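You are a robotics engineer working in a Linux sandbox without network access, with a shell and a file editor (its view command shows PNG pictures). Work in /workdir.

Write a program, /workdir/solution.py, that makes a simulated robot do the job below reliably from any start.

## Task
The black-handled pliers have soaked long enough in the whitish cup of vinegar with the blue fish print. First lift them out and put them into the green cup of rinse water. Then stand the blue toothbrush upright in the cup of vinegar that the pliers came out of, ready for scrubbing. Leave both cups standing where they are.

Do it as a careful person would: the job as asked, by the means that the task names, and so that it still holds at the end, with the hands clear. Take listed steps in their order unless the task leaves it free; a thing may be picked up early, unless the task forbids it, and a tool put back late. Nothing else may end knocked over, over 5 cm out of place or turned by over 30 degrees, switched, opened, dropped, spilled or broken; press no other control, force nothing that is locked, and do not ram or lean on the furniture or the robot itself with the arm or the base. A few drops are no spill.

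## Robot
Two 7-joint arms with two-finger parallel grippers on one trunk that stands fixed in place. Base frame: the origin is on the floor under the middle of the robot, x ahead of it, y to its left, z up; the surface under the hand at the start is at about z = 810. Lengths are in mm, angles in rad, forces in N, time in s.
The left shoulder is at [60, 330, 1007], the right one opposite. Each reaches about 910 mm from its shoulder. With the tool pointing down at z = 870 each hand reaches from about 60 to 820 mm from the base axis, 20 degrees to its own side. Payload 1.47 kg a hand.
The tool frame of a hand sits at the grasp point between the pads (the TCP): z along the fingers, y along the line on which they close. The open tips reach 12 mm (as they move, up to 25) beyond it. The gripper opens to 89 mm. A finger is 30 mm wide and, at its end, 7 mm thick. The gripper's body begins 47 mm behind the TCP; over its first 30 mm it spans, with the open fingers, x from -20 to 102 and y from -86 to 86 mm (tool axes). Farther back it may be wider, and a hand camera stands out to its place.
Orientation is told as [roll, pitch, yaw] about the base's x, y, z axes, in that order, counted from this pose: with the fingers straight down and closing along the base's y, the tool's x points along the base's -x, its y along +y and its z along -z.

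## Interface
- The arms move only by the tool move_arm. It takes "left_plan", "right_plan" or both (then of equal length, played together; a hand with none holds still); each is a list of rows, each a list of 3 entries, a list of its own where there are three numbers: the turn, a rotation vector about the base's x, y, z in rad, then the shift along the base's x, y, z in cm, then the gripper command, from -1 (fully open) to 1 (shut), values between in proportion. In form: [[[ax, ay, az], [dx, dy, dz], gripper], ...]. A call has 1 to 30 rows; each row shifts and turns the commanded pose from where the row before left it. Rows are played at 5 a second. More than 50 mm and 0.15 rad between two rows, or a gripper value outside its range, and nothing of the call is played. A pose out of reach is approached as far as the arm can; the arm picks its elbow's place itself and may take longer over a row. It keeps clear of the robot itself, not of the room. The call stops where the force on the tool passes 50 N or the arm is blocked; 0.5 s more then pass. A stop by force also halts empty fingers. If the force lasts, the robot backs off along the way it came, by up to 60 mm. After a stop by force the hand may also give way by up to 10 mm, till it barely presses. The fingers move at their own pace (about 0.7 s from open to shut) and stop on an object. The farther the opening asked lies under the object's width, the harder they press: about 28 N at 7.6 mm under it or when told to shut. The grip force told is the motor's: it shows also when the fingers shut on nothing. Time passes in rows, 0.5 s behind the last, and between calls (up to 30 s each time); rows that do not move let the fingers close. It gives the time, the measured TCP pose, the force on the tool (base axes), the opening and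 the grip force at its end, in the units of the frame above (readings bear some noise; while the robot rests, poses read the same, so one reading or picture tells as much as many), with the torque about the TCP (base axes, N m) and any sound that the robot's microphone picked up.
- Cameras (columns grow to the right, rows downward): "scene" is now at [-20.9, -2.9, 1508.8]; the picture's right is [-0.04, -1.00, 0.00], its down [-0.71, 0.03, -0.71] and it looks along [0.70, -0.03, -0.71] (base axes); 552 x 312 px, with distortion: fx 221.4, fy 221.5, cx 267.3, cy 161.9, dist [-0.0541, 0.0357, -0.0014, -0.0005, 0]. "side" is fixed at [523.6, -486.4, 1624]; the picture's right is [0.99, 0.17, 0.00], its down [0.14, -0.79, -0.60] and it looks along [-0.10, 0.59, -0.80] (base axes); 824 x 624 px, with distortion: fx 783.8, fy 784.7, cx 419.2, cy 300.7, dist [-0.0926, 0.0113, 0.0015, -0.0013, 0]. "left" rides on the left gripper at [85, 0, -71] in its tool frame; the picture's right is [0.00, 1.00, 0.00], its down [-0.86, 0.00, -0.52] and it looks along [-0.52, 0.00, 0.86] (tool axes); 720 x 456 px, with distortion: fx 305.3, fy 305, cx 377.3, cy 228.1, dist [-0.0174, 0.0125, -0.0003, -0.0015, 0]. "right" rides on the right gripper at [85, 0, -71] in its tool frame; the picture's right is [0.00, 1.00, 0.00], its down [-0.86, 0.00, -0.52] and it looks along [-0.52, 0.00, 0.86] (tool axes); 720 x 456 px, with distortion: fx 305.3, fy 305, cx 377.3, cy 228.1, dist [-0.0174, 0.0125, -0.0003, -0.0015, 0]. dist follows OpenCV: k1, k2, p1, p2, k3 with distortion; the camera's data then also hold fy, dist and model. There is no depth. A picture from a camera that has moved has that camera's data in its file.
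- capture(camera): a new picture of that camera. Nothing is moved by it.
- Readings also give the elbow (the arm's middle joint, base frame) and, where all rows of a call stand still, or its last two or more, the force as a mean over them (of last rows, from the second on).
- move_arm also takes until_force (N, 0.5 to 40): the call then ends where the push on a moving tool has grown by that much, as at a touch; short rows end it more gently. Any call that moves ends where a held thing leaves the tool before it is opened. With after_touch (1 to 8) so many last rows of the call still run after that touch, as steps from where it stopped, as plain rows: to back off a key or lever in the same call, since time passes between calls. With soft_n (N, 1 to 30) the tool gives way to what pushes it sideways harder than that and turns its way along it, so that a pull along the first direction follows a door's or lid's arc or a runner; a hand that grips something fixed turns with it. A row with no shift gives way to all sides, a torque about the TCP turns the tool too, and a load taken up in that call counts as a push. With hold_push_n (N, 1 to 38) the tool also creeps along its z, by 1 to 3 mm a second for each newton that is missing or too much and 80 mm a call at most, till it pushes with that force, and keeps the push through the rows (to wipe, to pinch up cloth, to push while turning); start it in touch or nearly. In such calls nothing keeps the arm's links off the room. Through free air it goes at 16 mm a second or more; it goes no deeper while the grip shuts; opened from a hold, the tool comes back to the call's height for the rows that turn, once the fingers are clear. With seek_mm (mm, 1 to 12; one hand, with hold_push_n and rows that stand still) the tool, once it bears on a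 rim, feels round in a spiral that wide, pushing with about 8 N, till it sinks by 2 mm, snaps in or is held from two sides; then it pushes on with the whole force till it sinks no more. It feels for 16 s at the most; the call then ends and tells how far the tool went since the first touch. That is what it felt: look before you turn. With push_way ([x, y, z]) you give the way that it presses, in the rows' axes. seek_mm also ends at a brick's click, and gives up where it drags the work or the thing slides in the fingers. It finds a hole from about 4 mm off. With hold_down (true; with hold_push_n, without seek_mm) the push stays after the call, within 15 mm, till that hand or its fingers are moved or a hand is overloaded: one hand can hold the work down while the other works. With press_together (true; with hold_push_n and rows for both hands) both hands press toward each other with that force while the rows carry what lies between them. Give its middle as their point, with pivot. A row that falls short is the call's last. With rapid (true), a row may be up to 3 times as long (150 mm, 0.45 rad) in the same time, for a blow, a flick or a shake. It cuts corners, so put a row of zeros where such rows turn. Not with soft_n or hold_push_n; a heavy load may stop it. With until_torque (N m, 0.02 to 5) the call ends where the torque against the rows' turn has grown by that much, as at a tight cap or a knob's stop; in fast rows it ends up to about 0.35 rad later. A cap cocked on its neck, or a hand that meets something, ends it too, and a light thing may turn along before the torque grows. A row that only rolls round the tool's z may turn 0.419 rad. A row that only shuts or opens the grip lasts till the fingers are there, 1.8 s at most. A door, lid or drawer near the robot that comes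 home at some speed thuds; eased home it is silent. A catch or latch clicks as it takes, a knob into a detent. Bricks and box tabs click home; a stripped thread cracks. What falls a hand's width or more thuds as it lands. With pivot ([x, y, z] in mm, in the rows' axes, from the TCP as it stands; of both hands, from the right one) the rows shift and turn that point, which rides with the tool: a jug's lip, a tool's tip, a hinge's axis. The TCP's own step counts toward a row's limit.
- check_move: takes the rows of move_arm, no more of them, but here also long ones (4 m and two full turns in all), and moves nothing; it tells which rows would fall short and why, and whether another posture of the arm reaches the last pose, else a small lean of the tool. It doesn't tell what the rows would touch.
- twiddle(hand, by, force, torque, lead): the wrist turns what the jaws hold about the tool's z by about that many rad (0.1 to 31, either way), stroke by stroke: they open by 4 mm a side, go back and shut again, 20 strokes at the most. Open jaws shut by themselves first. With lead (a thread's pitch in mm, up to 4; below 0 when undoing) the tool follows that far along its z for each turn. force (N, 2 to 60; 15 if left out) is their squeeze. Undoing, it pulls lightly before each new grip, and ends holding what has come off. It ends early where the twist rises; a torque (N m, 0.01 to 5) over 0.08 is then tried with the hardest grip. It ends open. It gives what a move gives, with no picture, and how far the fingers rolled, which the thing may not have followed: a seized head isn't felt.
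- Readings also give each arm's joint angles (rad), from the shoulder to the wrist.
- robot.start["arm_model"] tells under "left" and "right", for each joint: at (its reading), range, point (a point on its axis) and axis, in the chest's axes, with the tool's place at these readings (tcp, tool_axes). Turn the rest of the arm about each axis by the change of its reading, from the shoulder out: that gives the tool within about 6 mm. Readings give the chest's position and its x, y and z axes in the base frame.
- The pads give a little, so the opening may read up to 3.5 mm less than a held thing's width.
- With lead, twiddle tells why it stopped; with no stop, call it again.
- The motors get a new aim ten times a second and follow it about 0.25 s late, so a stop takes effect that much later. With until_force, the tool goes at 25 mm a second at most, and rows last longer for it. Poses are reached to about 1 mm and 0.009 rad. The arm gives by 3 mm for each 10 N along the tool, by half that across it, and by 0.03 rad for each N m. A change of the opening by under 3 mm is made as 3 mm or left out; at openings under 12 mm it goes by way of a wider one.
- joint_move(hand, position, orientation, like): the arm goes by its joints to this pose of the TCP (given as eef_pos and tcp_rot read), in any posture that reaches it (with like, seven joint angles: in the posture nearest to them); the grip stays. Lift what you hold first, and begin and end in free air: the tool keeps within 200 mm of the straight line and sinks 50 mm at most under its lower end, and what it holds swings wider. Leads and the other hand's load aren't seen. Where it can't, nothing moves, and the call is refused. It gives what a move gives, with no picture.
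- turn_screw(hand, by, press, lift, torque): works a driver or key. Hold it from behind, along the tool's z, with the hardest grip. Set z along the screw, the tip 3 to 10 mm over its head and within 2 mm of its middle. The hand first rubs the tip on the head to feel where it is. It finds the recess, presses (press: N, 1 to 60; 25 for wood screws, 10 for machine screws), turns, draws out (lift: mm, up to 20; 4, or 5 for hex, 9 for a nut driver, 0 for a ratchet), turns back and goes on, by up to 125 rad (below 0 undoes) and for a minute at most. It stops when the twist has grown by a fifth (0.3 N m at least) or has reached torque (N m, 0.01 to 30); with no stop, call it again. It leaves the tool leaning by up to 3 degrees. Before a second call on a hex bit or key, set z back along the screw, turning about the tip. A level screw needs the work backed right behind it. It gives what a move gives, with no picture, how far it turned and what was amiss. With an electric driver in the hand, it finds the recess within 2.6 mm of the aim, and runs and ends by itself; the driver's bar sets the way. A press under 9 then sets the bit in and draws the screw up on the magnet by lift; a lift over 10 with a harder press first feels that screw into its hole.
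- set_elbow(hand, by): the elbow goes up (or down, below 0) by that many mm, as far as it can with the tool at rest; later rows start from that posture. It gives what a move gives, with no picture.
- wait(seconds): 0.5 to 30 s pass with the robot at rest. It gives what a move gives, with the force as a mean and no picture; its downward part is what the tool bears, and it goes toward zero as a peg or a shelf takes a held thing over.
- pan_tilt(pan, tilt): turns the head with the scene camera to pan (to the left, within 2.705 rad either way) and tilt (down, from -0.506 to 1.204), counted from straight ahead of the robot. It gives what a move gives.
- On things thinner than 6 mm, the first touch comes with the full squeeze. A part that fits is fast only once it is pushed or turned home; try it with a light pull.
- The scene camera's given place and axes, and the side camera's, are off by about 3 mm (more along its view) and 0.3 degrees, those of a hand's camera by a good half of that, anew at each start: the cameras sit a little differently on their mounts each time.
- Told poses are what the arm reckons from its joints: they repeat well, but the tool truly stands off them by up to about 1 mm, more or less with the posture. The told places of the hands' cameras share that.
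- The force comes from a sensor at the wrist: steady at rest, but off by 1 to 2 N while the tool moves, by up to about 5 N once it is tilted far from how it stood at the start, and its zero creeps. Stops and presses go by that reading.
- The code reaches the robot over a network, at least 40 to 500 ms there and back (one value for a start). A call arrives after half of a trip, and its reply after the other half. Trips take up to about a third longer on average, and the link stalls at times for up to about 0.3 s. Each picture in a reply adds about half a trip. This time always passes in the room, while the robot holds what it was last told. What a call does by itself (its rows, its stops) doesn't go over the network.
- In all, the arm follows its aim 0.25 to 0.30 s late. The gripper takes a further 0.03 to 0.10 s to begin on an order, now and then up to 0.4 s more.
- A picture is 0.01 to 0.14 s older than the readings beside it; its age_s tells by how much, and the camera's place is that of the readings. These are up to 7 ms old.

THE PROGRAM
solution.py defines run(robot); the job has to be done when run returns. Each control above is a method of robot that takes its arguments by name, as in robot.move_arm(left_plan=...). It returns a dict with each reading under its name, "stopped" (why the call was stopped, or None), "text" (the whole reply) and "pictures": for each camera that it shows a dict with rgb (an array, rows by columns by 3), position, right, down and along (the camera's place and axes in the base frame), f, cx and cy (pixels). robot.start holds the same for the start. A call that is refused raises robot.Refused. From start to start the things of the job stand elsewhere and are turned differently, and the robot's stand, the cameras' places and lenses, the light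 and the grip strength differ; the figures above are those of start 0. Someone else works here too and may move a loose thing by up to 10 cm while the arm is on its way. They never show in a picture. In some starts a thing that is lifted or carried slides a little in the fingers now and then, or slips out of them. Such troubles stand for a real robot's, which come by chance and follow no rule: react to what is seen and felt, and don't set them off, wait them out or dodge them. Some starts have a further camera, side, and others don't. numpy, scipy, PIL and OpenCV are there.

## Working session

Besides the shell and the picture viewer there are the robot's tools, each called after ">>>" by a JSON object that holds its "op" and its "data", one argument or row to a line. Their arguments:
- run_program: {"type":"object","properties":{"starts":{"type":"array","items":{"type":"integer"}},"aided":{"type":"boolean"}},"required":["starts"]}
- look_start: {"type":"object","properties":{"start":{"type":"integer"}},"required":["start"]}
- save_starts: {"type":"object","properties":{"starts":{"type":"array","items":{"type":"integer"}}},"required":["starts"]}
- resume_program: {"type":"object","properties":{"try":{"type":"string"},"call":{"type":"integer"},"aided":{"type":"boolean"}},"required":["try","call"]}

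Start 0 reads:
clock: 0.0
left_eef_pos: [415.1, 204.0, 1202.8]
left_tcp_rot: [0.0, 0.0, 0.0]
left_force: [0.0, 0.0, 0.0]
left_moment: [0.0, 0.0, 0.0]
left_width: 88.8
left_gripper_force: 0.1
left_joint angles: [1.756, -0.555, -0.899, 1.578, -0.45, 1.899, -2.358]
left_elbow: [123.9, 447.0, 1273.0]
right_eef_pos: [369.0, -131.2, 1230.5]
right_tcp_rot: [0.0, 0.0, 0.0]
right_force: [0.0, 0.0, 0.0]
right_moment: [0.0, 0.0, 0.0]
right_width: 88.8
right_gripper_force: 0.0
right_joint angles: [1.038, -0.244, -0.361, 1.501, -0.089, 1.868, -2.48]
right_elbow: [64.0, -359.0, 1303.1]
chest position: [0.1, 0.1, 1007.1]
chest axes: [[1.0, -0.0002, 0.0], [0.0002, 1.0, 0.0], [0.0, 0.0, 1.0]]
head pan, tilt: [-0.035, 0.789]
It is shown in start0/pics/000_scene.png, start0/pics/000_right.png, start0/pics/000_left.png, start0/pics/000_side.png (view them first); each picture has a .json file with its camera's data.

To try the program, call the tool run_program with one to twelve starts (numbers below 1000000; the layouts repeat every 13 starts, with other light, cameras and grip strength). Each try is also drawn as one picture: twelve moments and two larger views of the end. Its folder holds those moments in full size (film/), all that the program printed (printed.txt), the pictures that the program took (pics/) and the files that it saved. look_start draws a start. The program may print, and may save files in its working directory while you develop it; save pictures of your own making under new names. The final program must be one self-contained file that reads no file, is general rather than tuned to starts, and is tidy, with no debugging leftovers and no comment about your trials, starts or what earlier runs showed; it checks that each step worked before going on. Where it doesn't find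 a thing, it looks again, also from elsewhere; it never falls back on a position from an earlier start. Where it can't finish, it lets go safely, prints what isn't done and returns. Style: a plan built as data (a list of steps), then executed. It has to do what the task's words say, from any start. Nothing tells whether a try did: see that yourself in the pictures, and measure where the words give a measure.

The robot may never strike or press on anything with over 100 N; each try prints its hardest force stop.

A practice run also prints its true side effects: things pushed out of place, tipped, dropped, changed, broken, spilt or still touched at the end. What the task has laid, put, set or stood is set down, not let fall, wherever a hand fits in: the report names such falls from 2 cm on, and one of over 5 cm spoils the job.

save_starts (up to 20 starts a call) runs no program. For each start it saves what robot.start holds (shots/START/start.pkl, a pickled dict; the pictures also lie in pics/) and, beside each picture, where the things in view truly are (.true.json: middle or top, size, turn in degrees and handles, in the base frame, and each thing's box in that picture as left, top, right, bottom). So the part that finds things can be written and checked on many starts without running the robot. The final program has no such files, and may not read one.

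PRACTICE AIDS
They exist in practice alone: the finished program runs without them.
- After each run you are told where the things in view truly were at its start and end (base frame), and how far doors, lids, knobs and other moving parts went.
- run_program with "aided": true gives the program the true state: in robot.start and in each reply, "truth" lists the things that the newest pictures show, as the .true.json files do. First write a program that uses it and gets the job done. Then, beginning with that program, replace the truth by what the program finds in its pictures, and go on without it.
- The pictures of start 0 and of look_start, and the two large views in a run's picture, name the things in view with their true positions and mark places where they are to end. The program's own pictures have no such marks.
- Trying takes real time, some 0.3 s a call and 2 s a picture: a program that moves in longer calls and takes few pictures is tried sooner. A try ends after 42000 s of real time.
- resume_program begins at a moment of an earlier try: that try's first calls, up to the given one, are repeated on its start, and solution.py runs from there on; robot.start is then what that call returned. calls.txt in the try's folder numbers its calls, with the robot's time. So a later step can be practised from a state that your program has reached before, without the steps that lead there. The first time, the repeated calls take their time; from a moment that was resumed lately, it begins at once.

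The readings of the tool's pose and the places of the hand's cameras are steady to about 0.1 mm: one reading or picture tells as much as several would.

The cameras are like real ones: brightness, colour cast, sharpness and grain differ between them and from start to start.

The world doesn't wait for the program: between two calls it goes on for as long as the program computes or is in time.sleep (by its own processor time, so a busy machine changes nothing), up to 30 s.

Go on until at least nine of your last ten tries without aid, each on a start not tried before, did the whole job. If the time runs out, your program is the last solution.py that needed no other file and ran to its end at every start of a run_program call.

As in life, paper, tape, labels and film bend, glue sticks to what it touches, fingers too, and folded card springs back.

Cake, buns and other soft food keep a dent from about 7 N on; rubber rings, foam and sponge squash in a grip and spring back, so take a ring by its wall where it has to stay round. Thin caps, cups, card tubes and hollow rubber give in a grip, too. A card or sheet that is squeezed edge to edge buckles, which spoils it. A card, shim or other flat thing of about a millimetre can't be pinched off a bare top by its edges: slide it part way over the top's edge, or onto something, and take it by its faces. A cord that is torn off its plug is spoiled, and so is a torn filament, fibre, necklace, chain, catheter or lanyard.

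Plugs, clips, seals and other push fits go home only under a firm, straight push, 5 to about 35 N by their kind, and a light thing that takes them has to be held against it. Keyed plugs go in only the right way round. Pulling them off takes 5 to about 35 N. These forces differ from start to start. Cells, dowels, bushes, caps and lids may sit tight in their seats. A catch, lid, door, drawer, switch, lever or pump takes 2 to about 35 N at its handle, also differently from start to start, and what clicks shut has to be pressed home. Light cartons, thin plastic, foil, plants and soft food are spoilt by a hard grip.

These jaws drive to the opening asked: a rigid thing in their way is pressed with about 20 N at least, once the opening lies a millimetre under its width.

```bash
cd /workdir; ls -laR . | head -50; cat start0/pics/*.json; nproc; python3 -c "import cv2, scipy, numpy; print(cv2.__version__, scipy.__version__, numpy.__version__)"; pip list 2>/dev/null
```

```text
.:
total 16
drwxr-xr-x  4 agent agent 4096 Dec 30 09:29 .
drwxr-xr-x 22 root  root  4096 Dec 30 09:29 ..
drwxr-xr-x  2 agent agent 4096 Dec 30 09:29 pics
drwxr-xr-x  3 agent agent 4096 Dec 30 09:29 start0

./pics:
total 8
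drwxr-xr-x 2 agent agent 4096 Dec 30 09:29 .
drwxr-xr-x 4 agent agent 4096 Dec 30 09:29 ..

./start0:
total 12
drwxr-xr-x 3 agent agent 4096 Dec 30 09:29 .
drwxr-xr-x 4 agent agent 4096 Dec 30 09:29 ..
drwxr-xr-x 2 agent agent 4096 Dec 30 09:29 pics

./start0/pics:
total 1984
drwxr-xr-x 2 agent agent   4096 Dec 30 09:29 .
drwxr-xr-x 3 agent agent   4096 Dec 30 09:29 ..
-rw-r--r-- 1 agent agent    270 Jan  1  1970 000_left.json
-rw-r--r-- 1 agent agent 498852 Jan  1  1970 000_left.png
-rw-r--r-- 1 agent agent    273 Jan  1  1970 000_right.json
-rw-r--r-- 1 agent agent 484296 Jan  1  1970 000_right.png
-rw-r--r-- 1 agent agent    275 Jan  1  1970 000_scene.json
-rw-r--r-- 1 agent agent 256017 Jan  1  1970 000_scene.png
-rw-r--r-- 1 agent agent    274 Jan  1  1970 000_side.json
-rw-r--r-- 1 agent agent 758961 Jan  1  1970 000_side.png
{"position": [330.1, 204.1, 1273.8], "right": [0.0014, 1.0, 0.0], "down": [0.8562, -0.0012, 0.5167], "along": [0.5167, -0.0007, -0.8562], "f": 305.3, "cx": 377.3, "cy": 228.1, "fy": 305.0, "dist": [-0.0174, 0.0125, -0.0003, -0.0015, 0], "model": "radial", "age_s": 0.05}{"position": [283.2, -131.1, 1301.5], "right": [0.0015, 1.0, -0.0], "down": [0.8563, -0.0013, 0.5164], "along": [0.5164, -0.0008, -0.8563], "f": 305.3, "cx": 377.3, "cy": 228.1, "fy": 305.0, "dist": [-0.0174, 0.0125, -0.0003, -0.0015, 0], "model": "radial", "age_s": 0.025}{"position": [-20.9, -2.9, 1508.8], "right": [-0.0355, -0.9994, 0.0], "down": [-0.7086, 0.0252, -0.7052], "along": [0.7047, -0.0251, -0.709], "f": 221.4, "cx": 267.3, "cy": 161.9, "fy": 221.5, "dist": [-0.0541, 0.0357, -0.0014, -0.0005, 0], "model": "radial", "age_s": 0.047}{"position": [523.6, -486.4, 1624.0], "right": [0.9855, 0.1698, 0.0], "down": [0.1356, -0.7871, -0.6017], "along": [-0.1021, 0.593, -0.7987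], "f": 783.8, "cx": 419.2, "cy": 300.7, "fy": 784.7, "dist": [-0.0926, 0.0113, 0.0015, -0.0013, 0], "model": "radial", "age_s": 0.069}2
4.12.0 1.16.1 2.3.5
```

View /workdir/start0/pics/000_scene.png

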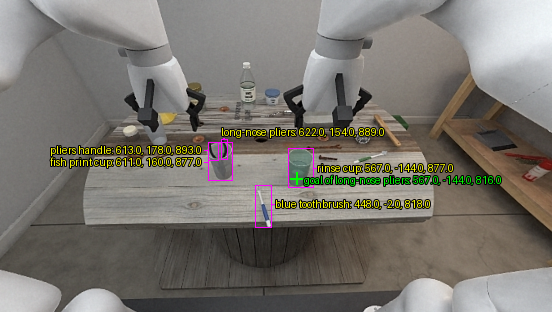

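View /workdir/start0/pics/000_right.png

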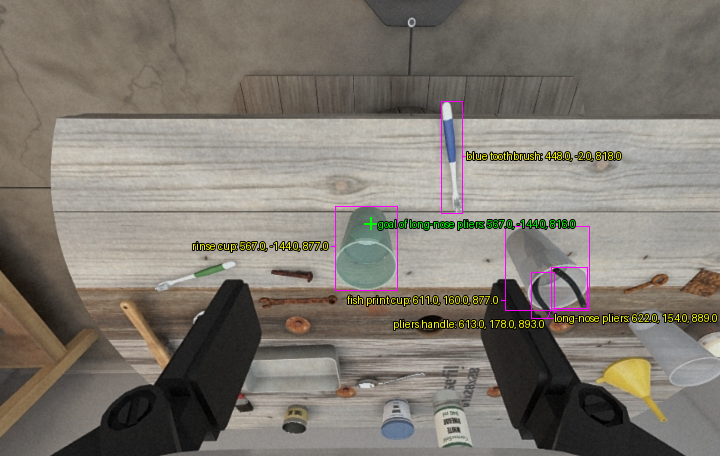

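View /workdir/start0/pics/000_left.png

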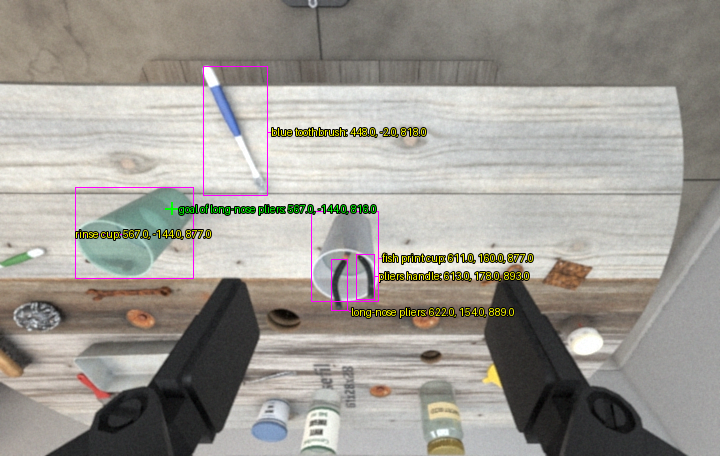

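View /workdir/start0/pics/000_side.png

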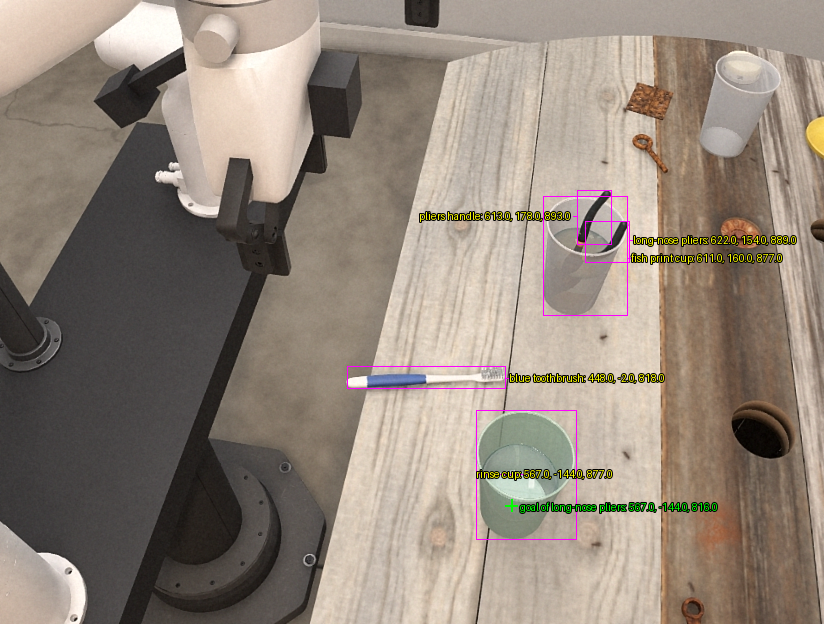

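>>> {"op": "save_starts", "data": {
  "starts": [0,1,2,3,4,5,6,7,8,9,10,11,12,13,14,15,16,17,18,19]
}}

```text
shots/0: start.pkl, pics/000_scene.true.json, pics/000_right.true.json, pics/000_left.true.json, pics/000_side.true.json
shots/1: start.pkl, pics/000_scene.true.json, pics/000_right.true.json, pics/000_left.true.json, pics/000_side.true.json
shots/2: start.pkl, pics/000_scene.true.json, pics/000_right.true.json, pics/000_left.true.json, pics/000_side.true.json
shots/3: start.pkl, pics/000_scene.true.json, pics/000_right.true.json, pics/000_left.true.json, pics/000_side.true.json
shots/4: start.pkl, pics/000_scene.true.json, pics/000_right.true.json, pics/000_left.true.json, pics/000_side.true.json
shots/5: start.pkl, pics/000_scene.true.json, pics/000_right.true.json, pics/000_left.true.json, pics/000_side.true.json
shots/6: start.pkl, pics/000_scene.true.json, pics/000_right.true.json, pics/000_left.true.json, pics/000_side.true.json
shots/7: start.pkl, pics/000_scene.true.json, pics/000_right.true.json, pics/000_left.true.json, pics/000_side.true.json
shots/8: start.pkl, pics/000_scene.true.json, pics/000_right.true.json, pics/000_left.true.json, pics/000_side.true.json
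shots/9: start.pkl, pics/000_scene.true.json, pics/000_right.true.json, pics/000_left.true.json, pics/000_side.true.json
shots/10: start.pkl, pics/000_scene.true.json, pics/000_right.true.json, pics/000_left.true.json, pics/000_side.true.json
shots/11: start.pkl, pics/000_scene.true.json, pics/000_right.true.json, pics/000_left.true.json, pics/000_side.true.json
shots/12: start.pkl, pics/000_scene.true.json, pics/000_right.true.json, pics/000_left.true.json, pics/000_side.true.json
shots/13: start.pkl, pics/000_scene.true.json, pics/000_right.true.json, pics/000_left.true.json, pics/000_side.true.json
shots/14: start.pkl, pics/000_scene.true.json, pics/000_right.true.json, pics/000_left.true.json, pics/000_side.true.json
shots/15: start.pkl, pics/000_scene.true.json, pics/000_right.true.json, pics/000_left.true.json, pics/000_side.true.json
shots/16: start.pkl, pics/000_scene.true.json, pics/000_right.true.json, pics/000_left.true.json, pics/000_side.true.json
shots/17: start.pkl, pics/000_scene.true.json, pics/000_right.true.json, pics/000_left.true.json, pics/000_side.true.json
shots/18: start.pkl, pics/000_scene.true.json, pics/000_right.true.json, pics/000_left.true.json, pics/000_side.true.json
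shots/19: start.pkl, pics/000_scene.true.json, pics/000_right.true.json, pics/000_left.true.json, pics/000_side.true.json
```

```bash
cd /workdir; ls shots shots/0 shots/0/pics; cat shots/0/pics/000_side.true.json; echo; python3 -c "
import pickle
d=pickle.load(open('shots/0/start.pkl','rb'))
for k,v in d.items():
    if k=='pictures':
        for c,p in v.items(): print(c,{a:(b if a!='rgb' else b.shape) for a,b in p.items()})
    else: print(k,repr(v))
"
```

```text
shots:
0
1
10
11
12
13
14
15
16
17
18
19
2
3
4
5
6
7
8
9

shots/0:
pics
start.pkl

shots/0/pics:
000_left.json
000_left.png
000_left.true.json
000_right.json
000_right.png
000_right.true.json
000_scene.json
000_scene.png
000_scene.true.json
000_side.json
000_side.png
000_side.true.json
{"time_s": 0.0, "things": [{"name": "long-nose pliers", "centre": [622.0, 154.0, 889.0], "size": [161.0, 49.0, 11.0], "yaw": -155.0, "tilt": 70, "foot_top_z": [811.0, 967.0], "box": [585, 221, 629, 262]}, {"name": "rinse cup", "centre": [567.0, -144.0, 877.0], "size": [91.0, 91.0, 134.0], "yaw": 76.0, "tilt": 0, "foot_top_z": [810.0, 944.0], "box": [476, 410, 576, 539]}, {"name": "blue toothbrush", "centre": [448.0, -2.0, 818.0], "size": [190.0, 15.0, 17.0], "yaw": 13.0, "tilt": 0, "foot_top_z": [810.0, 827.0], "handles": [[411.0, -11.0, 814.0]], "box": [347, 366, 505, 388]}, {"name": "pliers handle", "centre": [613.0, 178.0, 893.0], "handles": [[623.0, 197.0, 942.0]], "moves": "turns", "axis": [-0.86, -0.39, 0.34], "pivot": [606.0, 162.0, 858.0], "now": -0.0, "shut_open": [0.0, 42.0], "box": [577, 190, 611, 244]}, {"name": "fish print cup", "centre": [611.0, 160.0, 877.0], "size": [91.0, 91.0, 134.0], "yaw": -90.0, "tilt": 0, "foot_top_z": [810.0, 944.0], "box": [543, 196, 627, 315]}]}
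stopped None
text 'clock: 0.0\nleft_eef_pos: [415.1, 204.0, 1202.8]\nleft_tcp_rot: [0.0, 0.0, 0.0]\nleft_force: [0.0, 0.0, 0.0]\nleft_moment: [0.0, 0.0, 0.0]\nleft_width: 88.8\nleft_gripper_force: 0.1\nleft_joint angles: [1.756, -0.555, -0.899, 1.578, -0.45, 1.899, -2.358]\nleft_elbow: [123.9, 447.0, 1273.0]\nright_eef_pos: [369.0, -131.2, 1230.5]\nright_tcp_rot: [0.0, 0.0, 0.0]\nright_force: [0.0, 0.0, 0.0]\nright_moment: [0.0, 0.0, 0.0]\nright_width: 88.8\nright_gripper_force: 0.0\nright_joint angles: [1.038, -0.244, -0.361, 1.501, -0.089, 1.868, -2.48]\nright_elbow: [64.0, -359.0, 1303.1]\nchest position: [0.1, 0.1, 1007.1]\nchest axes: [[1.0, -0.0002, 0.0], [0.0002, 1.0, 0.0], [0.0, 0.0, 1.0]]\nhead pan, tilt: [-0.035, 0.789]'
clock 0.0
left_eef_pos [415.1, 204.0, 1202.8]
left_tcp_rot [0.0, 0.0, 0.0]
left_force [0.0, 0.0, 0.0]
left_moment [0.0, 0.0, 0.0]
left_width 88.8
left_gripper_force 0.1
left_joint angles [1.756, -0.555, -0.899, 1.578, -0.45, 1.899, -2.358]
left_elbow [123.9, 447.0, 1273.0]
right_eef_pos [369.0, -131.2, 1230.5]
right_tcp_rot [0.0, 0.0, 0.0]
right_force [0.0, 0.0, 0.0]
right_moment [0.0, 0.0, 0.0]
right_width 88.8
right_gripper_force 0.0
right_joint angles [1.038, -0.244, -0.361, 1.501, -0.089, 1.868, -2.48]
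right_elbow [64.0, -359.0, 1303.1]
chest position [0.1, 0.1, 1007.1]
chest axes [[1.0, -0.0002, 0.0], [0.0002, 1.0, 0.0], [0.0, 0.0, 1.0]]
head pan, tilt [-0.035, 0.789]
scene {'position': array([ -20.9,   -2.9, 1508.8]), 'right': array([-0.0355, -0.9994,  0.    ]), 'down': array([-0.7086,  0.0252, -0.7052]), 'along': array([ 0.7047, -0.0251, -0.709 ]), 'f': 221.4, 'cx': 267.3, 'cy': 161.9, 'fy': 221.5, 'dist': array([-0.0541,  0.0357, -0.0014, -0.0005,  0.    ]), 'model': 'radial', 'age_s': 0.047, 'rgb': (312, 552, 3)}
right {'position': array([ 283.2, -131.1, 1301.5]), 'right': array([ 0.0015,  1.    , -0.    ]), 'down': array([ 0.8563, -0.0013,  0.5164]), 'along': array([ 5.164e-01, -8.000e-04, -8.563e-01]), 'f': 305.3, 'cx': 377.3, 'cy': 228.1, 'fy': 305.0, 'dist': array([-0.0174,  0.0125, -0.0003, -0.0015,  0.    ]), 'model': 'radial', 'age_s': 0.025, 'rgb': (456, 720, 3)}
left {'position': array([ 330.1,  204.1, 1273.8]), 'right': array([0.0014, 1.    , 0.    ]), 'down': array([ 0.8562, -0.0012,  0.5167]), 'along': array([ 5.167e-01, -7.000e-04, -8.562e-01]), 'f': 305.3, 'cx': 377.3, 'cy': 228.1, 'fy': 305.0, 'dist': array([-0.0174,  0.0125, -0.0003, -0.0015,  0.    ]), 'model': 'radial', 'age_s': 0.05, 'rgb': (456, 720, 3)}
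side {'position': array([ 523.6, -486.4, 1624. ]), 'right': array([0.9855, 0.1698, 0.    ]), 'down': array([ 0.1356, -0.7871, -0.6017]), 'along': array([-0.1021,  0.593 , -0.7987]), 'f': 783.8, 'cx': 419.2, 'cy': 300.7, 'fy': 784.7, 'dist': array([-0.0926,  0.0113,  0.0015, -0.0013,  0.    ]), 'model': 'radial', 'age_s': 0.069, 'rgb': (624, 824, 3)}
arm_model {'left': {'at': [1.75632, -0.55467, -0.89815, 1.57778, -0.45064, 1.89909, -2.35811], 'range': [[-3.05433, 3.05433], [-2.02458, 2.05949], [-3.05433, 3.05433], [-0.05236, 3.15905], [-3.05433, 3.05433], [-1.65806, 3.10669], [-3.05433, 3.05433]], 'point': [[60.0, 330.0, 0.0], [60.0, 330.0, 0.0], [88.5, 481.7, 249.1], [123.7, 446.8, 266.3], [361.2, 257.6, 442.7], [361.2, 257.6, 442.7], [415.0, 204.0, 345.7]], 'axis': [[0.0, 0.0, -1.0], [0.9828, -0.1844, 0.0], [-0.0971, -0.5176, -0.8501], [0.735, 0.5386, -0.4119], [-0.6704, 0.6684, -0.3221], [0.706, 0.7083, 0.0004], [-0.0001, -0.0005, 1.0]], 'slides': [False, False, False, False, False, False, False], 'tcp': [415.1, 204.0, 195.9], 'tool_axes': [[-1.0, 0.0003, -0.0001], [0.0003, 1.0, 0.0005], [0.0001, 0.0005, -1.0]]}, 'right': {'at': [1.03882, -0.24435, -0.36111, 1.50133, -0.08919, 1.86803, -2.47994], 'range': [[-3.05433, 3.05433], [-2.02458, 2.05949], [-3.05433, 3.05433], [-0.05236, 3.15905], [-3.05433, 3.05433], [-1.65806, 3.10669], [-3.05433, 3.05433]], 'point': [[60.0, -330.0, 0.0], [60.0, -330.0, 0.0], [24.0, -391.1, 284.3], [64.2, -359.4, 296.2], [309.0, -177.7, 470.4], [309.0, -177.7, 470.4], [369.0, -131.0, 373.4]], 'axis': [[0.0, 0.0, 1.0], [-0.8618, 0.5073, 0.0], [-0.1228, -0.2086, 0.9703], [-0.6324, 0.7699, 0.0855], [0.7545, 0.5871, 0.2932], [-0.6142, 0.7891, 0.0003], [0.0001, 0.0005, -1.0]], 'slides': [False, False, False, False, False, False, False], 'tcp': [369.0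, -130.9, 223.6], 'tool_axes': [[-1.0, 0.0003, -0.0001], [0.0003, 1.0, 0.0005], [0.0001, 0.0005, -1.0]]}}
```

```bash
cd /workdir; mkdir -p dev; cat > dev/summ.py <<'E'
import pickle,json,glob,os
for s in range(20):
    d=pickle.load(open(f'shots/{s}/start.pkl','rb'))
    th={}
    for f in glob.glob(f'shots/{s}/pics/*.true.json'):
        for t in json.load(open(f))['things']: th[t['name']]=t
    print('---',s,list(d['pictures']),d['left_eef_pos'],d['right_eef_pos'],d['chest position'],d['head pan, tilt'])
    for n in sorted(th):
        t=th[n]; print('   ',n,{k:v for k,v in t.items() if k not in('name','box','shut_open','moves')})
E
python3 dev/summ.py
```

```text
--- 0 ['scene', 'right', 'left', 'side'] [415.1, 204.0, 1202.8] [369.0, -131.2, 1230.5] [0.1, 0.1, 1007.1] [-0.035, 0.789]
    blue toothbrush {'centre': [448.0, -2.0, 818.0], 'size': [190.0, 15.0, 17.0], 'yaw': 13.0, 'tilt': 0, 'foot_top_z': [810.0, 827.0], 'handles': [[411.0, -11.0, 814.0]]}
    fish print cup {'centre': [611.0, 160.0, 877.0], 'size': [91.0, 91.0, 134.0], 'yaw': -90.0, 'tilt': 0, 'foot_top_z': [810.0, 944.0]}
    long-nose pliers {'centre': [622.0, 154.0, 889.0], 'size': [161.0, 49.0, 11.0], 'yaw': -155.0, 'tilt': 70, 'foot_top_z': [811.0, 967.0]}
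    pliers handle {'centre': [613.0, 178.0, 893.0], 'handles': [[623.0, 197.0, 942.0]], 'axis': [-0.86, -0.39, 0.34], 'pivot': [606.0, 162.0, 858.0], 'now': -0.0}
    rinse cup {'centre': [567.0, -144.0, 877.0], 'size': [91.0, 91.0, 134.0], 'yaw': 76.0, 'tilt': 0, 'foot_top_z': [810.0, 944.0]}
--- 1 ['scene', 'right', 'left', 'side'] [355.0, 165.2, 1233.7] [355.0, -165.4, 1220.1] [0.0, -0.2, 1007.1] [-0.246, 0.867]
    blue toothbrush {'centre': [634.0, 214.0, 818.0], 'size': [190.0, 15.0, 17.0], 'yaw': -105.0, 'tilt': 0, 'foot_top_z': [810.0, 827.0], 'handles': [[643.0, 251.0, 814.0]]}
    long-nose pliers {'centre': [741.0, 72.0, 889.0], 'size': [161.0, 49.0, 11.0], 'yaw': -155.0, 'tilt': 70, 'foot_top_z': [811.0, 967.0]}
    rinse cup {'centre': [492.0, -301.0, 877.0], 'size': [91.0, 91.0, 134.0], 'yaw': 39.0, 'tilt': 0, 'foot_top_z': [810.0, 944.0]}
    soak cup {'top': [730.0, 78.0, 814.0], 'size': [48.0, 48.0], 'yaw': -90.0}
--- 2 ['scene', 'right', 'left', 'side'] [333.7, 205.0, 1187.5] [391.3, -26.7, 1191.8] [0.1, -0.1, 1007.0] [-0.087, 0.768]
    blue toothbrush {'centre': [389.0, 166.0, 818.0], 'size': [190.0, 15.0, 17.0], 'yaw': -143.0, 'tilt': 0, 'foot_top_z': [810.0, 827.0], 'handles': [[419.0, 189.0, 814.0]]}
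    fish print cup {'centre': [630.0, 197.0, 877.0], 'size': [91.0, 91.0, 134.0], 'yaw': -90.0, 'tilt': 0, 'foot_top_z': [810.0, 944.0]}
    long-nose pliers {'centre': [641.0, 191.0, 889.0], 'size': [161.0, 49.0, 11.0], 'yaw': -155.0, 'tilt': 70, 'foot_top_z': [811.0, 967.0]}
    pliers handle {'centre': [632.0, 215.0, 893.0], 'handles': [[642.0, 234.0, 942.0]], 'axis': [-0.86, -0.39, 0.34], 'pivot': [625.0, 199.0, 858.0], 'now': -0.0}
    rinse cup {'centre': [464.0, 18.0, 877.0], 'size': [91.0, 91.0, 134.0], 'yaw': 54.0, 'tilt': 0, 'foot_top_z': [810.0, 944.0]}
--- 3 ['scene', 'right', 'left', 'side'] [312.4, 237.3, 1171.7] [383.1, -77.3, 1185.5] [-0.1, -0.0, 1007.0] [0.438, 0.958]
    blue toothbrush {'centre': [513.0, 250.0, 818.0], 'size': [190.0, 15.0, 17.0], 'yaw': 7.0, 'tilt': 0, 'foot_top_z': [810.0, 827.0], 'handles': [[475.0, 245.0, 814.0]]}
    long-nose pliers {'centre': [691.0, 158.0, 889.0], 'size': [161.0, 49.0, 11.0], 'yaw': -155.0, 'tilt': 70, 'foot_top_z': [811.0, 967.0]}
    rinse cup {'centre': [636.0, -36.0, 877.0], 'size': [91.0, 91.0, 134.0], 'yaw': 148.0, 'tilt': 0, 'foot_top_z': [810.0, 944.0]}
    soak cup {'top': [680.0, 164.0, 814.0], 'size': [48.0, 48.0], 'yaw': -90.0}
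--- 4 ['scene', 'right', 'left', 'side'] [335.3, 202.7, 1204.6] [375.4, -111.7, 1193.6] [-0.2, -0.1, 1007.0] [0.356, 0.864]
    blue toothbrush {'centre': [432.0, -109.0, 818.0], 'size': [190.0, 15.0, 17.0], 'yaw': 110.0, 'tilt': 0, 'foot_top_z': [810.0, 827.0], 'handles': [[445.0, -145.0, 814.0]]}
    long-nose pliers {'centre': [691.0, 110.0, 889.0], 'size': [161.0, 49.0, 11.0], 'yaw': -155.0, 'tilt': 70, 'foot_top_z': [811.0, 967.0]}
    rinse cup {'centre': [504.0, 102.0, 877.0], 'size': [91.0, 91.0, 134.0], 'yaw': -46.0, 'tilt': 0, 'foot_top_z': [810.0, 944.0]}
    soak cup {'top': [680.0, 116.0, 814.0], 'size': [48.0, 48.0], 'yaw': -90.0}
--- 5 ['scene', 'right', 'left', 'side'] [319.5, 226.6, 1194.1] [382.5, -85.8, 1176.0] [-0.0, 0.0, 1006.9] [0.407, 0.967]
    blue toothbrush {'centre': [536.0, 261.0, 818.0], 'size': [190.0, 15.0, 17.0], 'yaw': -10.0, 'tilt': 0, 'foot_top_z': [810.0, 827.0], 'handles': [[499.0, 268.0, 814.0]]}
    long-nose pliers {'centre': [715.0, 154.0, 889.0], 'size': [161.0, 49.0, 11.0], 'yaw': -155.0, 'tilt': 70, 'foot_top_z': [811.0, 967.0]}
    rinse cup {'centre': [782.0, 27.0, 877.0], 'size': [91.0, 91.0, 134.0], 'yaw': -136.0, 'tilt': 0, 'foot_top_z': [810.0, 944.0]}
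    soak cup {'top': [704.0, 160.0, 814.0], 'size': [48.0, 48.0], 'yaw': -90.0}
--- 6 ['scene', 'right', 'left', 'side'] [362.1, 147.9, 1176.1] [363.6, -144.0, 1163.9] [-0.0, -0.1, 1007.1] [0.197, 0.567]
    blue toothbrush {'centre': [598.0, 238.0, 818.0], 'size': [190.0, 15.0, 17.0], 'yaw': -107.0, 'tilt': 0, 'foot_top_z': [810.0, 827.0], 'handles': [[609.0, 274.0, 814.0]]}
    fish print cup {'centre': [680.0, 79.0, 877.0], 'size': [91.0, 91.0, 134.0], 'yaw': -90.0, 'tilt': 0, 'foot_top_z': [810.0, 944.0]}
    long-nose pliers {'centre': [691.0, 73.0, 889.0], 'size': [161.0, 49.0, 11.0], 'yaw': -155.0, 'tilt': 70, 'foot_top_z': [811.0, 967.0]}
    pliers handle {'centre': [682.0, 97.0, 893.0], 'handles': [[692.0, 116.0, 942.0]], 'axis': [-0.86, -0.39, 0.34], 'pivot': [675.0, 81.0, 858.0], 'now': -0.0}
    rinse cup {'centre': [619.0, -99.0, 877.0], 'size': [91.0, 91.0, 134.0], 'yaw': -88.0, 'tilt': 0, 'foot_top_z': [810.0, 944.0]}
    soak cup {'top': [680.0, 79.0, 814.0], 'size': [48.0, 48.0], 'yaw': -90.0}
--- 7 ['scene', 'right', 'left', 'side'] [327.7, 213.1, 1185.4] [305.0, -97.1, 1250.1] [0.0, 0.1, 1007.1] [0.442, 0.771]
    blue toothbrush {'centre': [473.0, 270.0, 818.0], 'size': [190.0, 15.0, 17.0], 'yaw': 34.0, 'tilt': 0, 'foot_top_z': [810.0, 827.0], 'handles': [[442.0, 248.0, 814.0]]}
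    fish print cup {'centre': [601.0, 60.0, 877.0], 'size': [91.0, 91.0, 134.0], 'yaw': -90.0, 'tilt': 0, 'foot_top_z': [810.0, 944.0]}
    long-nose pliers {'centre': [612.0, 54.0, 889.0], 'size': [161.0, 49.0, 11.0], 'yaw': -155.0, 'tilt': 70, 'foot_top_z': [811.0, 967.0]}
    pliers handle {'centre': [603.0, 78.0, 893.0], 'handles': [[613.0, 97.0, 942.0]], 'axis': [-0.86, -0.39, 0.34], 'pivot': [596.0, 62.0, 858.0], 'now': -0.0}
    rinse cup {'centre': [446.0, -38.0, 877.0], 'size': [91.0, 91.0, 134.0], 'yaw': 35.0, 'tilt': 0, 'foot_top_z': [810.0, 944.0]}
--- 8 ['scene', 'right', 'left', 'side'] [354.9, 165.9, 1187.0] [371.6, -122.0, 1214.5] [-0.1, 0.0, 1006.9] [0.086, 0.88]
    blue toothbrush {'centre': [471.0, 135.0, 818.0], 'size': [190.0, 15.0, 17.0], 'yaw': 23.0, 'tilt': 0, 'foot_top_z': [810.0, 827.0], 'handles': [[436.0, 120.0, 814.0]]}
    long-nose pliers {'centre': [737.0, 54.0, 889.0], 'size': [161.0, 49.0, 11.0], 'yaw': -155.0, 'tilt': 70, 'foot_top_z': [811.0, 967.0]}
    rinse cup {'centre': [458.0, -20.0, 877.0], 'size': [91.0, 91.0, 134.0], 'yaw': -56.0, 'tilt': 0, 'foot_top_z': [810.0, 944.0]}
    soak cup {'top': [726.0, 60.0, 814.0], 'size': [48.0, 48.0], 'yaw': -90.0}
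--- 9 ['scene', 'right', 'left', 'side'] [337.5, 198.6, 1213.3] [376.8, -107.2, 1175.7] [-0.0, 0.0, 1007.0] [0.176, 0.641]
    blue toothbrush {'centre': [599.0, 236.0, 818.0], 'size': [190.0, 15.0, 17.0], 'yaw': 20.0, 'tilt': 0, 'foot_top_z': [810.0, 827.0], 'handles': [[564.0, 222.0, 814.0]]}
    long-nose pliers {'centre': [759.0, 104.0, 889.0], 'size': [161.0, 49.0, 11.0], 'yaw': -155.0, 'tilt': 70, 'foot_top_z': [811.0, 967.0]}
    rinse cup {'centre': [674.0, -112.0, 877.0], 'size': [91.0, 91.0, 134.0], 'yaw': -38.0, 'tilt': 0, 'foot_top_z': [810.0, 944.0]}
    soak cup {'top': [748.0, 110.0, 814.0], 'size': [48.0, 48.0], 'yaw': -90.0}
--- 10 ['scene', 'right', 'left', 'side'] [333.3, 205.5, 1236.0] [317.2, -44.1, 1259.2] [-0.0, -0.1, 1007.0] [0.429, 0.955]
    blue toothbrush {'centre': [372.0, 65.0, 818.0], 'size': [190.0, 15.0, 17.0], 'yaw': -82.0, 'tilt': 0, 'foot_top_z': [810.0, 827.0], 'handles': [[366.0, 102.0, 814.0]]}
    long-nose pliers {'centre': [709.0, 154.0, 889.0], 'size': [161.0, 49.0, 11.0], 'yaw': -155.0, 'tilt': 70, 'foot_top_z': [811.0, 967.0]}
    rinse cup {'centre': [498.0, 37.0, 877.0], 'size': [91.0, 91.0, 134.0], 'yaw': -95.0, 'tilt': 0, 'foot_top_z': [810.0, 944.0]}
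    soak cup {'top': [698.0, 160.0, 814.0], 'size': [48.0, 48.0], 'yaw': -90.0}
--- 11 ['scene', 'right', 'left', 'side'] [316.2, 230.6, 1242.2] [386.5, -60.8, 1188.7] [-0.2, -0.0, 1006.7] [0.031, 0.801]
    blue toothbrush {'centre': [477.0, 289.0, 818.0], 'size': [190.0, 15.0, 17.0], 'yaw': 52.0, 'tilt': 0, 'foot_top_z': [810.0, 827.0], 'handles': [[454.0, 259.0, 814.0]]}
    long-nose pliers {'centre': [659.0, 154.0, 889.0], 'size': [161.0, 49.0, 11.0], 'yaw': -155.0, 'tilt': 70, 'foot_top_z': [811.0, 967.0]}
    rinse cup {'centre': [518.0, -86.0, 877.0], 'size': [91.0, 91.0, 134.0], 'yaw': 87.0, 'tilt': 0, 'foot_top_z': [810.0, 944.0]}
--- 12 ['scene', 'right', 'left', 'side'] [366.0, 138.7, 1189.4] [346.7, -183.2, 1202.5] [0.1, -0.2, 1007.0] [-0.209, 0.974]
    blue toothbrush {'centre': [434.0, -113.0, 818.0], 'size': [190.0, 15.0, 17.0], 'yaw': 102.0, 'tilt': 0, 'foot_top_z': [810.0, 827.0], 'handles': [[442.0, -150.0, 814.0]]}
    long-nose pliers {'centre': [726.0, 104.0, 889.0], 'size': [161.0, 49.0, 11.0], 'yaw': -155.0, 'tilt': 70, 'foot_top_z': [811.0, 967.0]}
    rinse cup {'centre': [660.0, -174.0, 877.0], 'size': [91.0, 91.0, 134.0], 'yaw': -153.0, 'tilt': 0, 'foot_top_z': [810.0, 944.0]}
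    soak cup {'top': [715.0, 110.0, 814.0], 'size': [48.0, 48.0], 'yaw': -90.0}
--- 13 ['scene', 'right', 'left', 'side'] [345.4, 184.8, 1167.4] [359.4, -154.7, 1221.9] [-0.0, -0.0, 1006.9] [-0.003, 0.93]
    blue toothbrush {'centre': [448.0, -2.0, 818.0], 'size': [190.0, 15.0, 17.0], 'yaw': 13.0, 'tilt': 0, 'foot_top_z': [810.0, 827.0], 'handles': [[411.0, -11.0, 814.0]]}
    fish print cup {'centre': [611.0, 160.0, 877.0], 'size': [91.0, 91.0, 134.0], 'yaw': -90.0, 'tilt': 0, 'foot_top_z': [810.0, 944.0]}
    long-nose pliers {'centre': [622.0, 154.0, 889.0], 'size': [161.0, 49.0, 11.0], 'yaw': -155.0, 'tilt': 70, 'foot_top_z': [811.0, 967.0]}
    pliers handle {'centre': [613.0, 178.0, 893.0], 'handles': [[623.0, 197.0, 942.0]], 'axis': [-0.86, -0.39, 0.34], 'pivot': [606.0, 162.0, 858.0], 'now': -0.0}
    rinse cup {'centre': [567.0, -144.0, 877.0], 'size': [91.0, 91.0, 134.0], 'yaw': 76.0, 'tilt': 0, 'foot_top_z': [810.0, 944.0]}
    soak cup {'top': [611.0, 160.0, 814.0], 'size': [48.0, 48.0], 'yaw': -90.0}
--- 14 ['scene', 'right', 'left', 'side'] [365.8, 140.9, 1165.9] [349.2, -176.9, 1233.8] [0.0, 0.1, 1007.1] [-0.321, 0.723]
    blue toothbrush {'centre': [634.0, 214.0, 818.0], 'size': [190.0, 15.0, 17.0], 'yaw': -105.0, 'tilt': 0, 'foot_top_z': [810.0, 827.0], 'handles': [[643.0, 251.0, 814.0]]}
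    long-nose pliers {'centre': [741.0, 72.0, 889.0], 'size': [161.0, 49.0, 11.0], 'yaw': -155.0, 'tilt': 70, 'foot_top_z': [811.0, 967.0]}
    rinse cup {'centre': [492.0, -301.0, 877.0], 'size': [91.0, 91.0, 134.0], 'yaw': 39.0, 'tilt': 0, 'foot_top_z': [810.0, 944.0]}
    soak cup {'top': [730.0, 78.0, 814.0], 'size': [48.0, 48.0], 'yaw': -90.0}
--- 15 ['scene', 'right', 'left', 'side'] [315.5, 232.7, 1199.1] [318.7, -36.1, 1234.1] [0.1, -0.1, 1007.1] [0.236, 0.965]
    blue toothbrush {'centre': [389.0, 166.0, 818.0], 'size': [190.0, 15.0, 17.0], 'yaw': -143.0, 'tilt': 0, 'foot_top_z': [810.0, 827.0], 'handles': [[419.0, 189.0, 814.0]]}
    long-nose pliers {'centre': [641.0, 191.0, 889.0], 'size': [161.0, 49.0, 11.0], 'yaw': -155.0, 'tilt': 70, 'foot_top_z': [811.0, 967.0]}
    pliers handle {'centre': [632.0, 215.0, 893.0], 'handles': [[642.0, 234.0, 942.0]], 'axis': [-0.86, -0.39, 0.34], 'pivot': [625.0, 199.0, 858.0], 'now': -0.0}
    rinse cup {'centre': [464.0, 18.0, 877.0], 'size': [91.0, 91.0, 134.0], 'yaw': 54.0, 'tilt': 0, 'foot_top_z': [810.0, 944.0]}
--- 16 ['scene', 'right', 'left', 'side'] [370.1, 277.8, 1170.0] [377.0, -105.1, 1201.3] [0.0, -0.1, 1007.0] [0.007, 0.965]
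    blue toothbrush {'centre': [513.0, 250.0, 818.0], 'size': [190.0, 15.0, 17.0], 'yaw': 7.0, 'tilt': 0, 'foot_top_z': [810.0, 827.0], 'handles': [[475.0, 245.0, 814.0]]}
    fish print cup {'centre': [680.0, 164.0, 877.0], 'size': [91.0, 91.0, 134.0], 'yaw': -90.0, 'tilt': 0, 'foot_top_z': [810.0, 944.0]}
    long-nose pliers {'centre': [691.0, 158.0, 889.0], 'size': [161.0, 49.0, 11.0], 'yaw': -155.0, 'tilt': 70, 'foot_top_z': [811.0, 967.0]}
    pliers handle {'centre': [682.0, 182.0, 893.0], 'handles': [[692.0, 201.0, 942.0]], 'axis': [-0.86, -0.39, 0.34], 'pivot': [675.0, 166.0, 858.0], 'now': -0.0}
    rinse cup {'centre': [636.0, -36.0, 877.0], 'size': [91.0, 91.0, 134.0], 'yaw': 148.0, 'tilt': 0, 'foot_top_z': [810.0, 944.0]}
    soak cup {'top': [680.0, 164.0, 814.0], 'size': [48.0, 48.0], 'yaw': -90.0}
--- 17 ['scene', 'right', 'left', 'side'] [343.4, 187.6, 1183.0] [369.4, -130.6, 1175.9] [0.0, -0.1, 1007.0] [-0.243, 0.902]
    blue toothbrush {'centre': [432.0, -109.0, 818.0], 'size': [190.0, 15.0, 17.0], 'yaw': 110.0, 'tilt': 0, 'foot_top_z': [810.0, 827.0], 'handles': [[445.0, -145.0, 814.0]]}
    long-nose pliers {'centre': [691.0, 110.0, 889.0], 'size': [161.0, 49.0, 11.0], 'yaw': -155.0, 'tilt': 70, 'foot_top_z': [811.0, 967.0]}
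    pliers handle {'centre': [682.0, 134.0, 893.0], 'handles': [[692.0, 153.0, 942.0]], 'axis': [-0.86, -0.39, 0.34], 'pivot': [675.0, 118.0, 858.0], 'now': -0.0}
    rinse cup {'centre': [504.0, 102.0, 877.0], 'size': [91.0, 91.0, 134.0], 'yaw': -46.0, 'tilt': 0, 'foot_top_z': [810.0, 944.0]}
    soak cup {'top': [680.0, 116.0, 814.0], 'size': [48.0, 48.0], 'yaw': -90.0}
--- 18 ['scene', 'right', 'left', 'side'] [317.6, 228.7, 1203.6] [374.1, -115.9, 1184.6] [0.2, 0.1, 1006.9] [0.426, 0.794]
    blue toothbrush {'centre': [536.0, 261.0, 818.0], 'size': [190.0, 15.0, 17.0], 'yaw': -10.0, 'tilt': 0, 'foot_top_z': [810.0, 827.0], 'handles': [[499.0, 268.0, 814.0]]}
    long-nose pliers {'centre': [715.0, 154.0, 889.0], 'size': [161.0, 49.0, 11.0], 'yaw': -155.0, 'tilt': 70, 'foot_top_z': [811.0, 967.0]}
    rinse cup {'centre': [782.0, 27.0, 877.0], 'size': [91.0, 91.0, 134.0], 'yaw': -136.0, 'tilt': 0, 'foot_top_z': [810.0, 944.0]}
    soak cup {'top': [704.0, 160.0, 814.0], 'size': [48.0, 48.0], 'yaw': -90.0}
--- 19 ['scene', 'right', 'left', 'side'] [361.0, 153.0, 1160.3] [378.5, -101.0, 1191.9] [0.0, -0.1, 1007.1] [0.026, 0.684]
    blue toothbrush {'centre': [598.0, 238.0, 818.0], 'size': [190.0, 15.0, 17.0], 'yaw': -107.0, 'tilt': 0, 'foot_top_z': [810.0, 827.0], 'handles': [[609.0, 274.0, 814.0]]}
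    fish print cup {'centre': [680.0, 79.0, 877.0], 'size': [91.0, 91.0, 134.0], 'yaw': -90.0, 'tilt': 0, 'foot_top_z': [810.0, 944.0]}
    long-nose pliers {'centre': [691.0, 73.0, 889.0], 'size': [161.0, 49.0, 11.0], 'yaw': -155.0, 'tilt': 70, 'foot_top_z': [811.0, 967.0]}
    pliers handle {'centre': [682.0, 97.0, 893.0], 'handles': [[692.0, 116.0, 942.0]], 'axis': [-0.86, -0.39, 0.34], 'pivot': [675.0, 81.0, 858.0], 'now': -0.0}
    rinse cup {'centre': [619.0, -99.0, 877.0], 'size': [91.0, 91.0, 134.0], 'yaw': -88.0, 'tilt': 0, 'foot_top_z': [810.0, 944.0]}
```

```bash
cd /workdir; cat > dev/mont.py <<'E'
import sys,cv2,numpy as np
def mont(files,out,cols=3,w=None,crop=None):
    ims=[]
    for f in files:
        im=cv2.imread(f) if isinstance(f,str) else f
        if crop: im=im[crop[1]:crop[3],crop[0]:crop[2]]
        if w: im=cv2.resize(im,(w,int(im.shape[0]*w/im.shape[1])),interpolation=cv2.INTER_AREA if w<im.shape[1] else cv2.INTER_CUBIC)
        im=im.copy()
        if isinstance(f,str): cv2.putText(im,f[-32:],(3,12),0,0.4,(0,255,255),1)
        ims.append(im)
    H=max(i.shape[0] for i in ims);W=max(i.shape[1] for i in ims)
    rows=(len(ims)+cols-1)//cols
    M=np.zeros((H*rows,W*cols,3),np.uint8)
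    for k,i in enumerate(ims): M[k//cols*H:k//cols*H+i.shape[0],k%cols*W:k%cols*W+i.shape[1]]=i
    cv2.imwrite(out,M)
if __name__=='__main__':
    mont(sys.argv[4:],sys.argv[1],int(sys.argv[2]),int(sys.argv[3]) or None)
E
python3 dev/mont.py dev/m1.png 3 600 $(for i in 1 2 3 4 5 6 7 8 9 10 11 12; do echo shots/$i/pics/000_left.png; done)
python3 dev/mont.py dev/m2.png 3 600 $(for i in 1 2 3 4 5 6 7 8 9 10 11 12; do echo shots/$i/pics/000_side.png; done)
```

```text
(no output)
```

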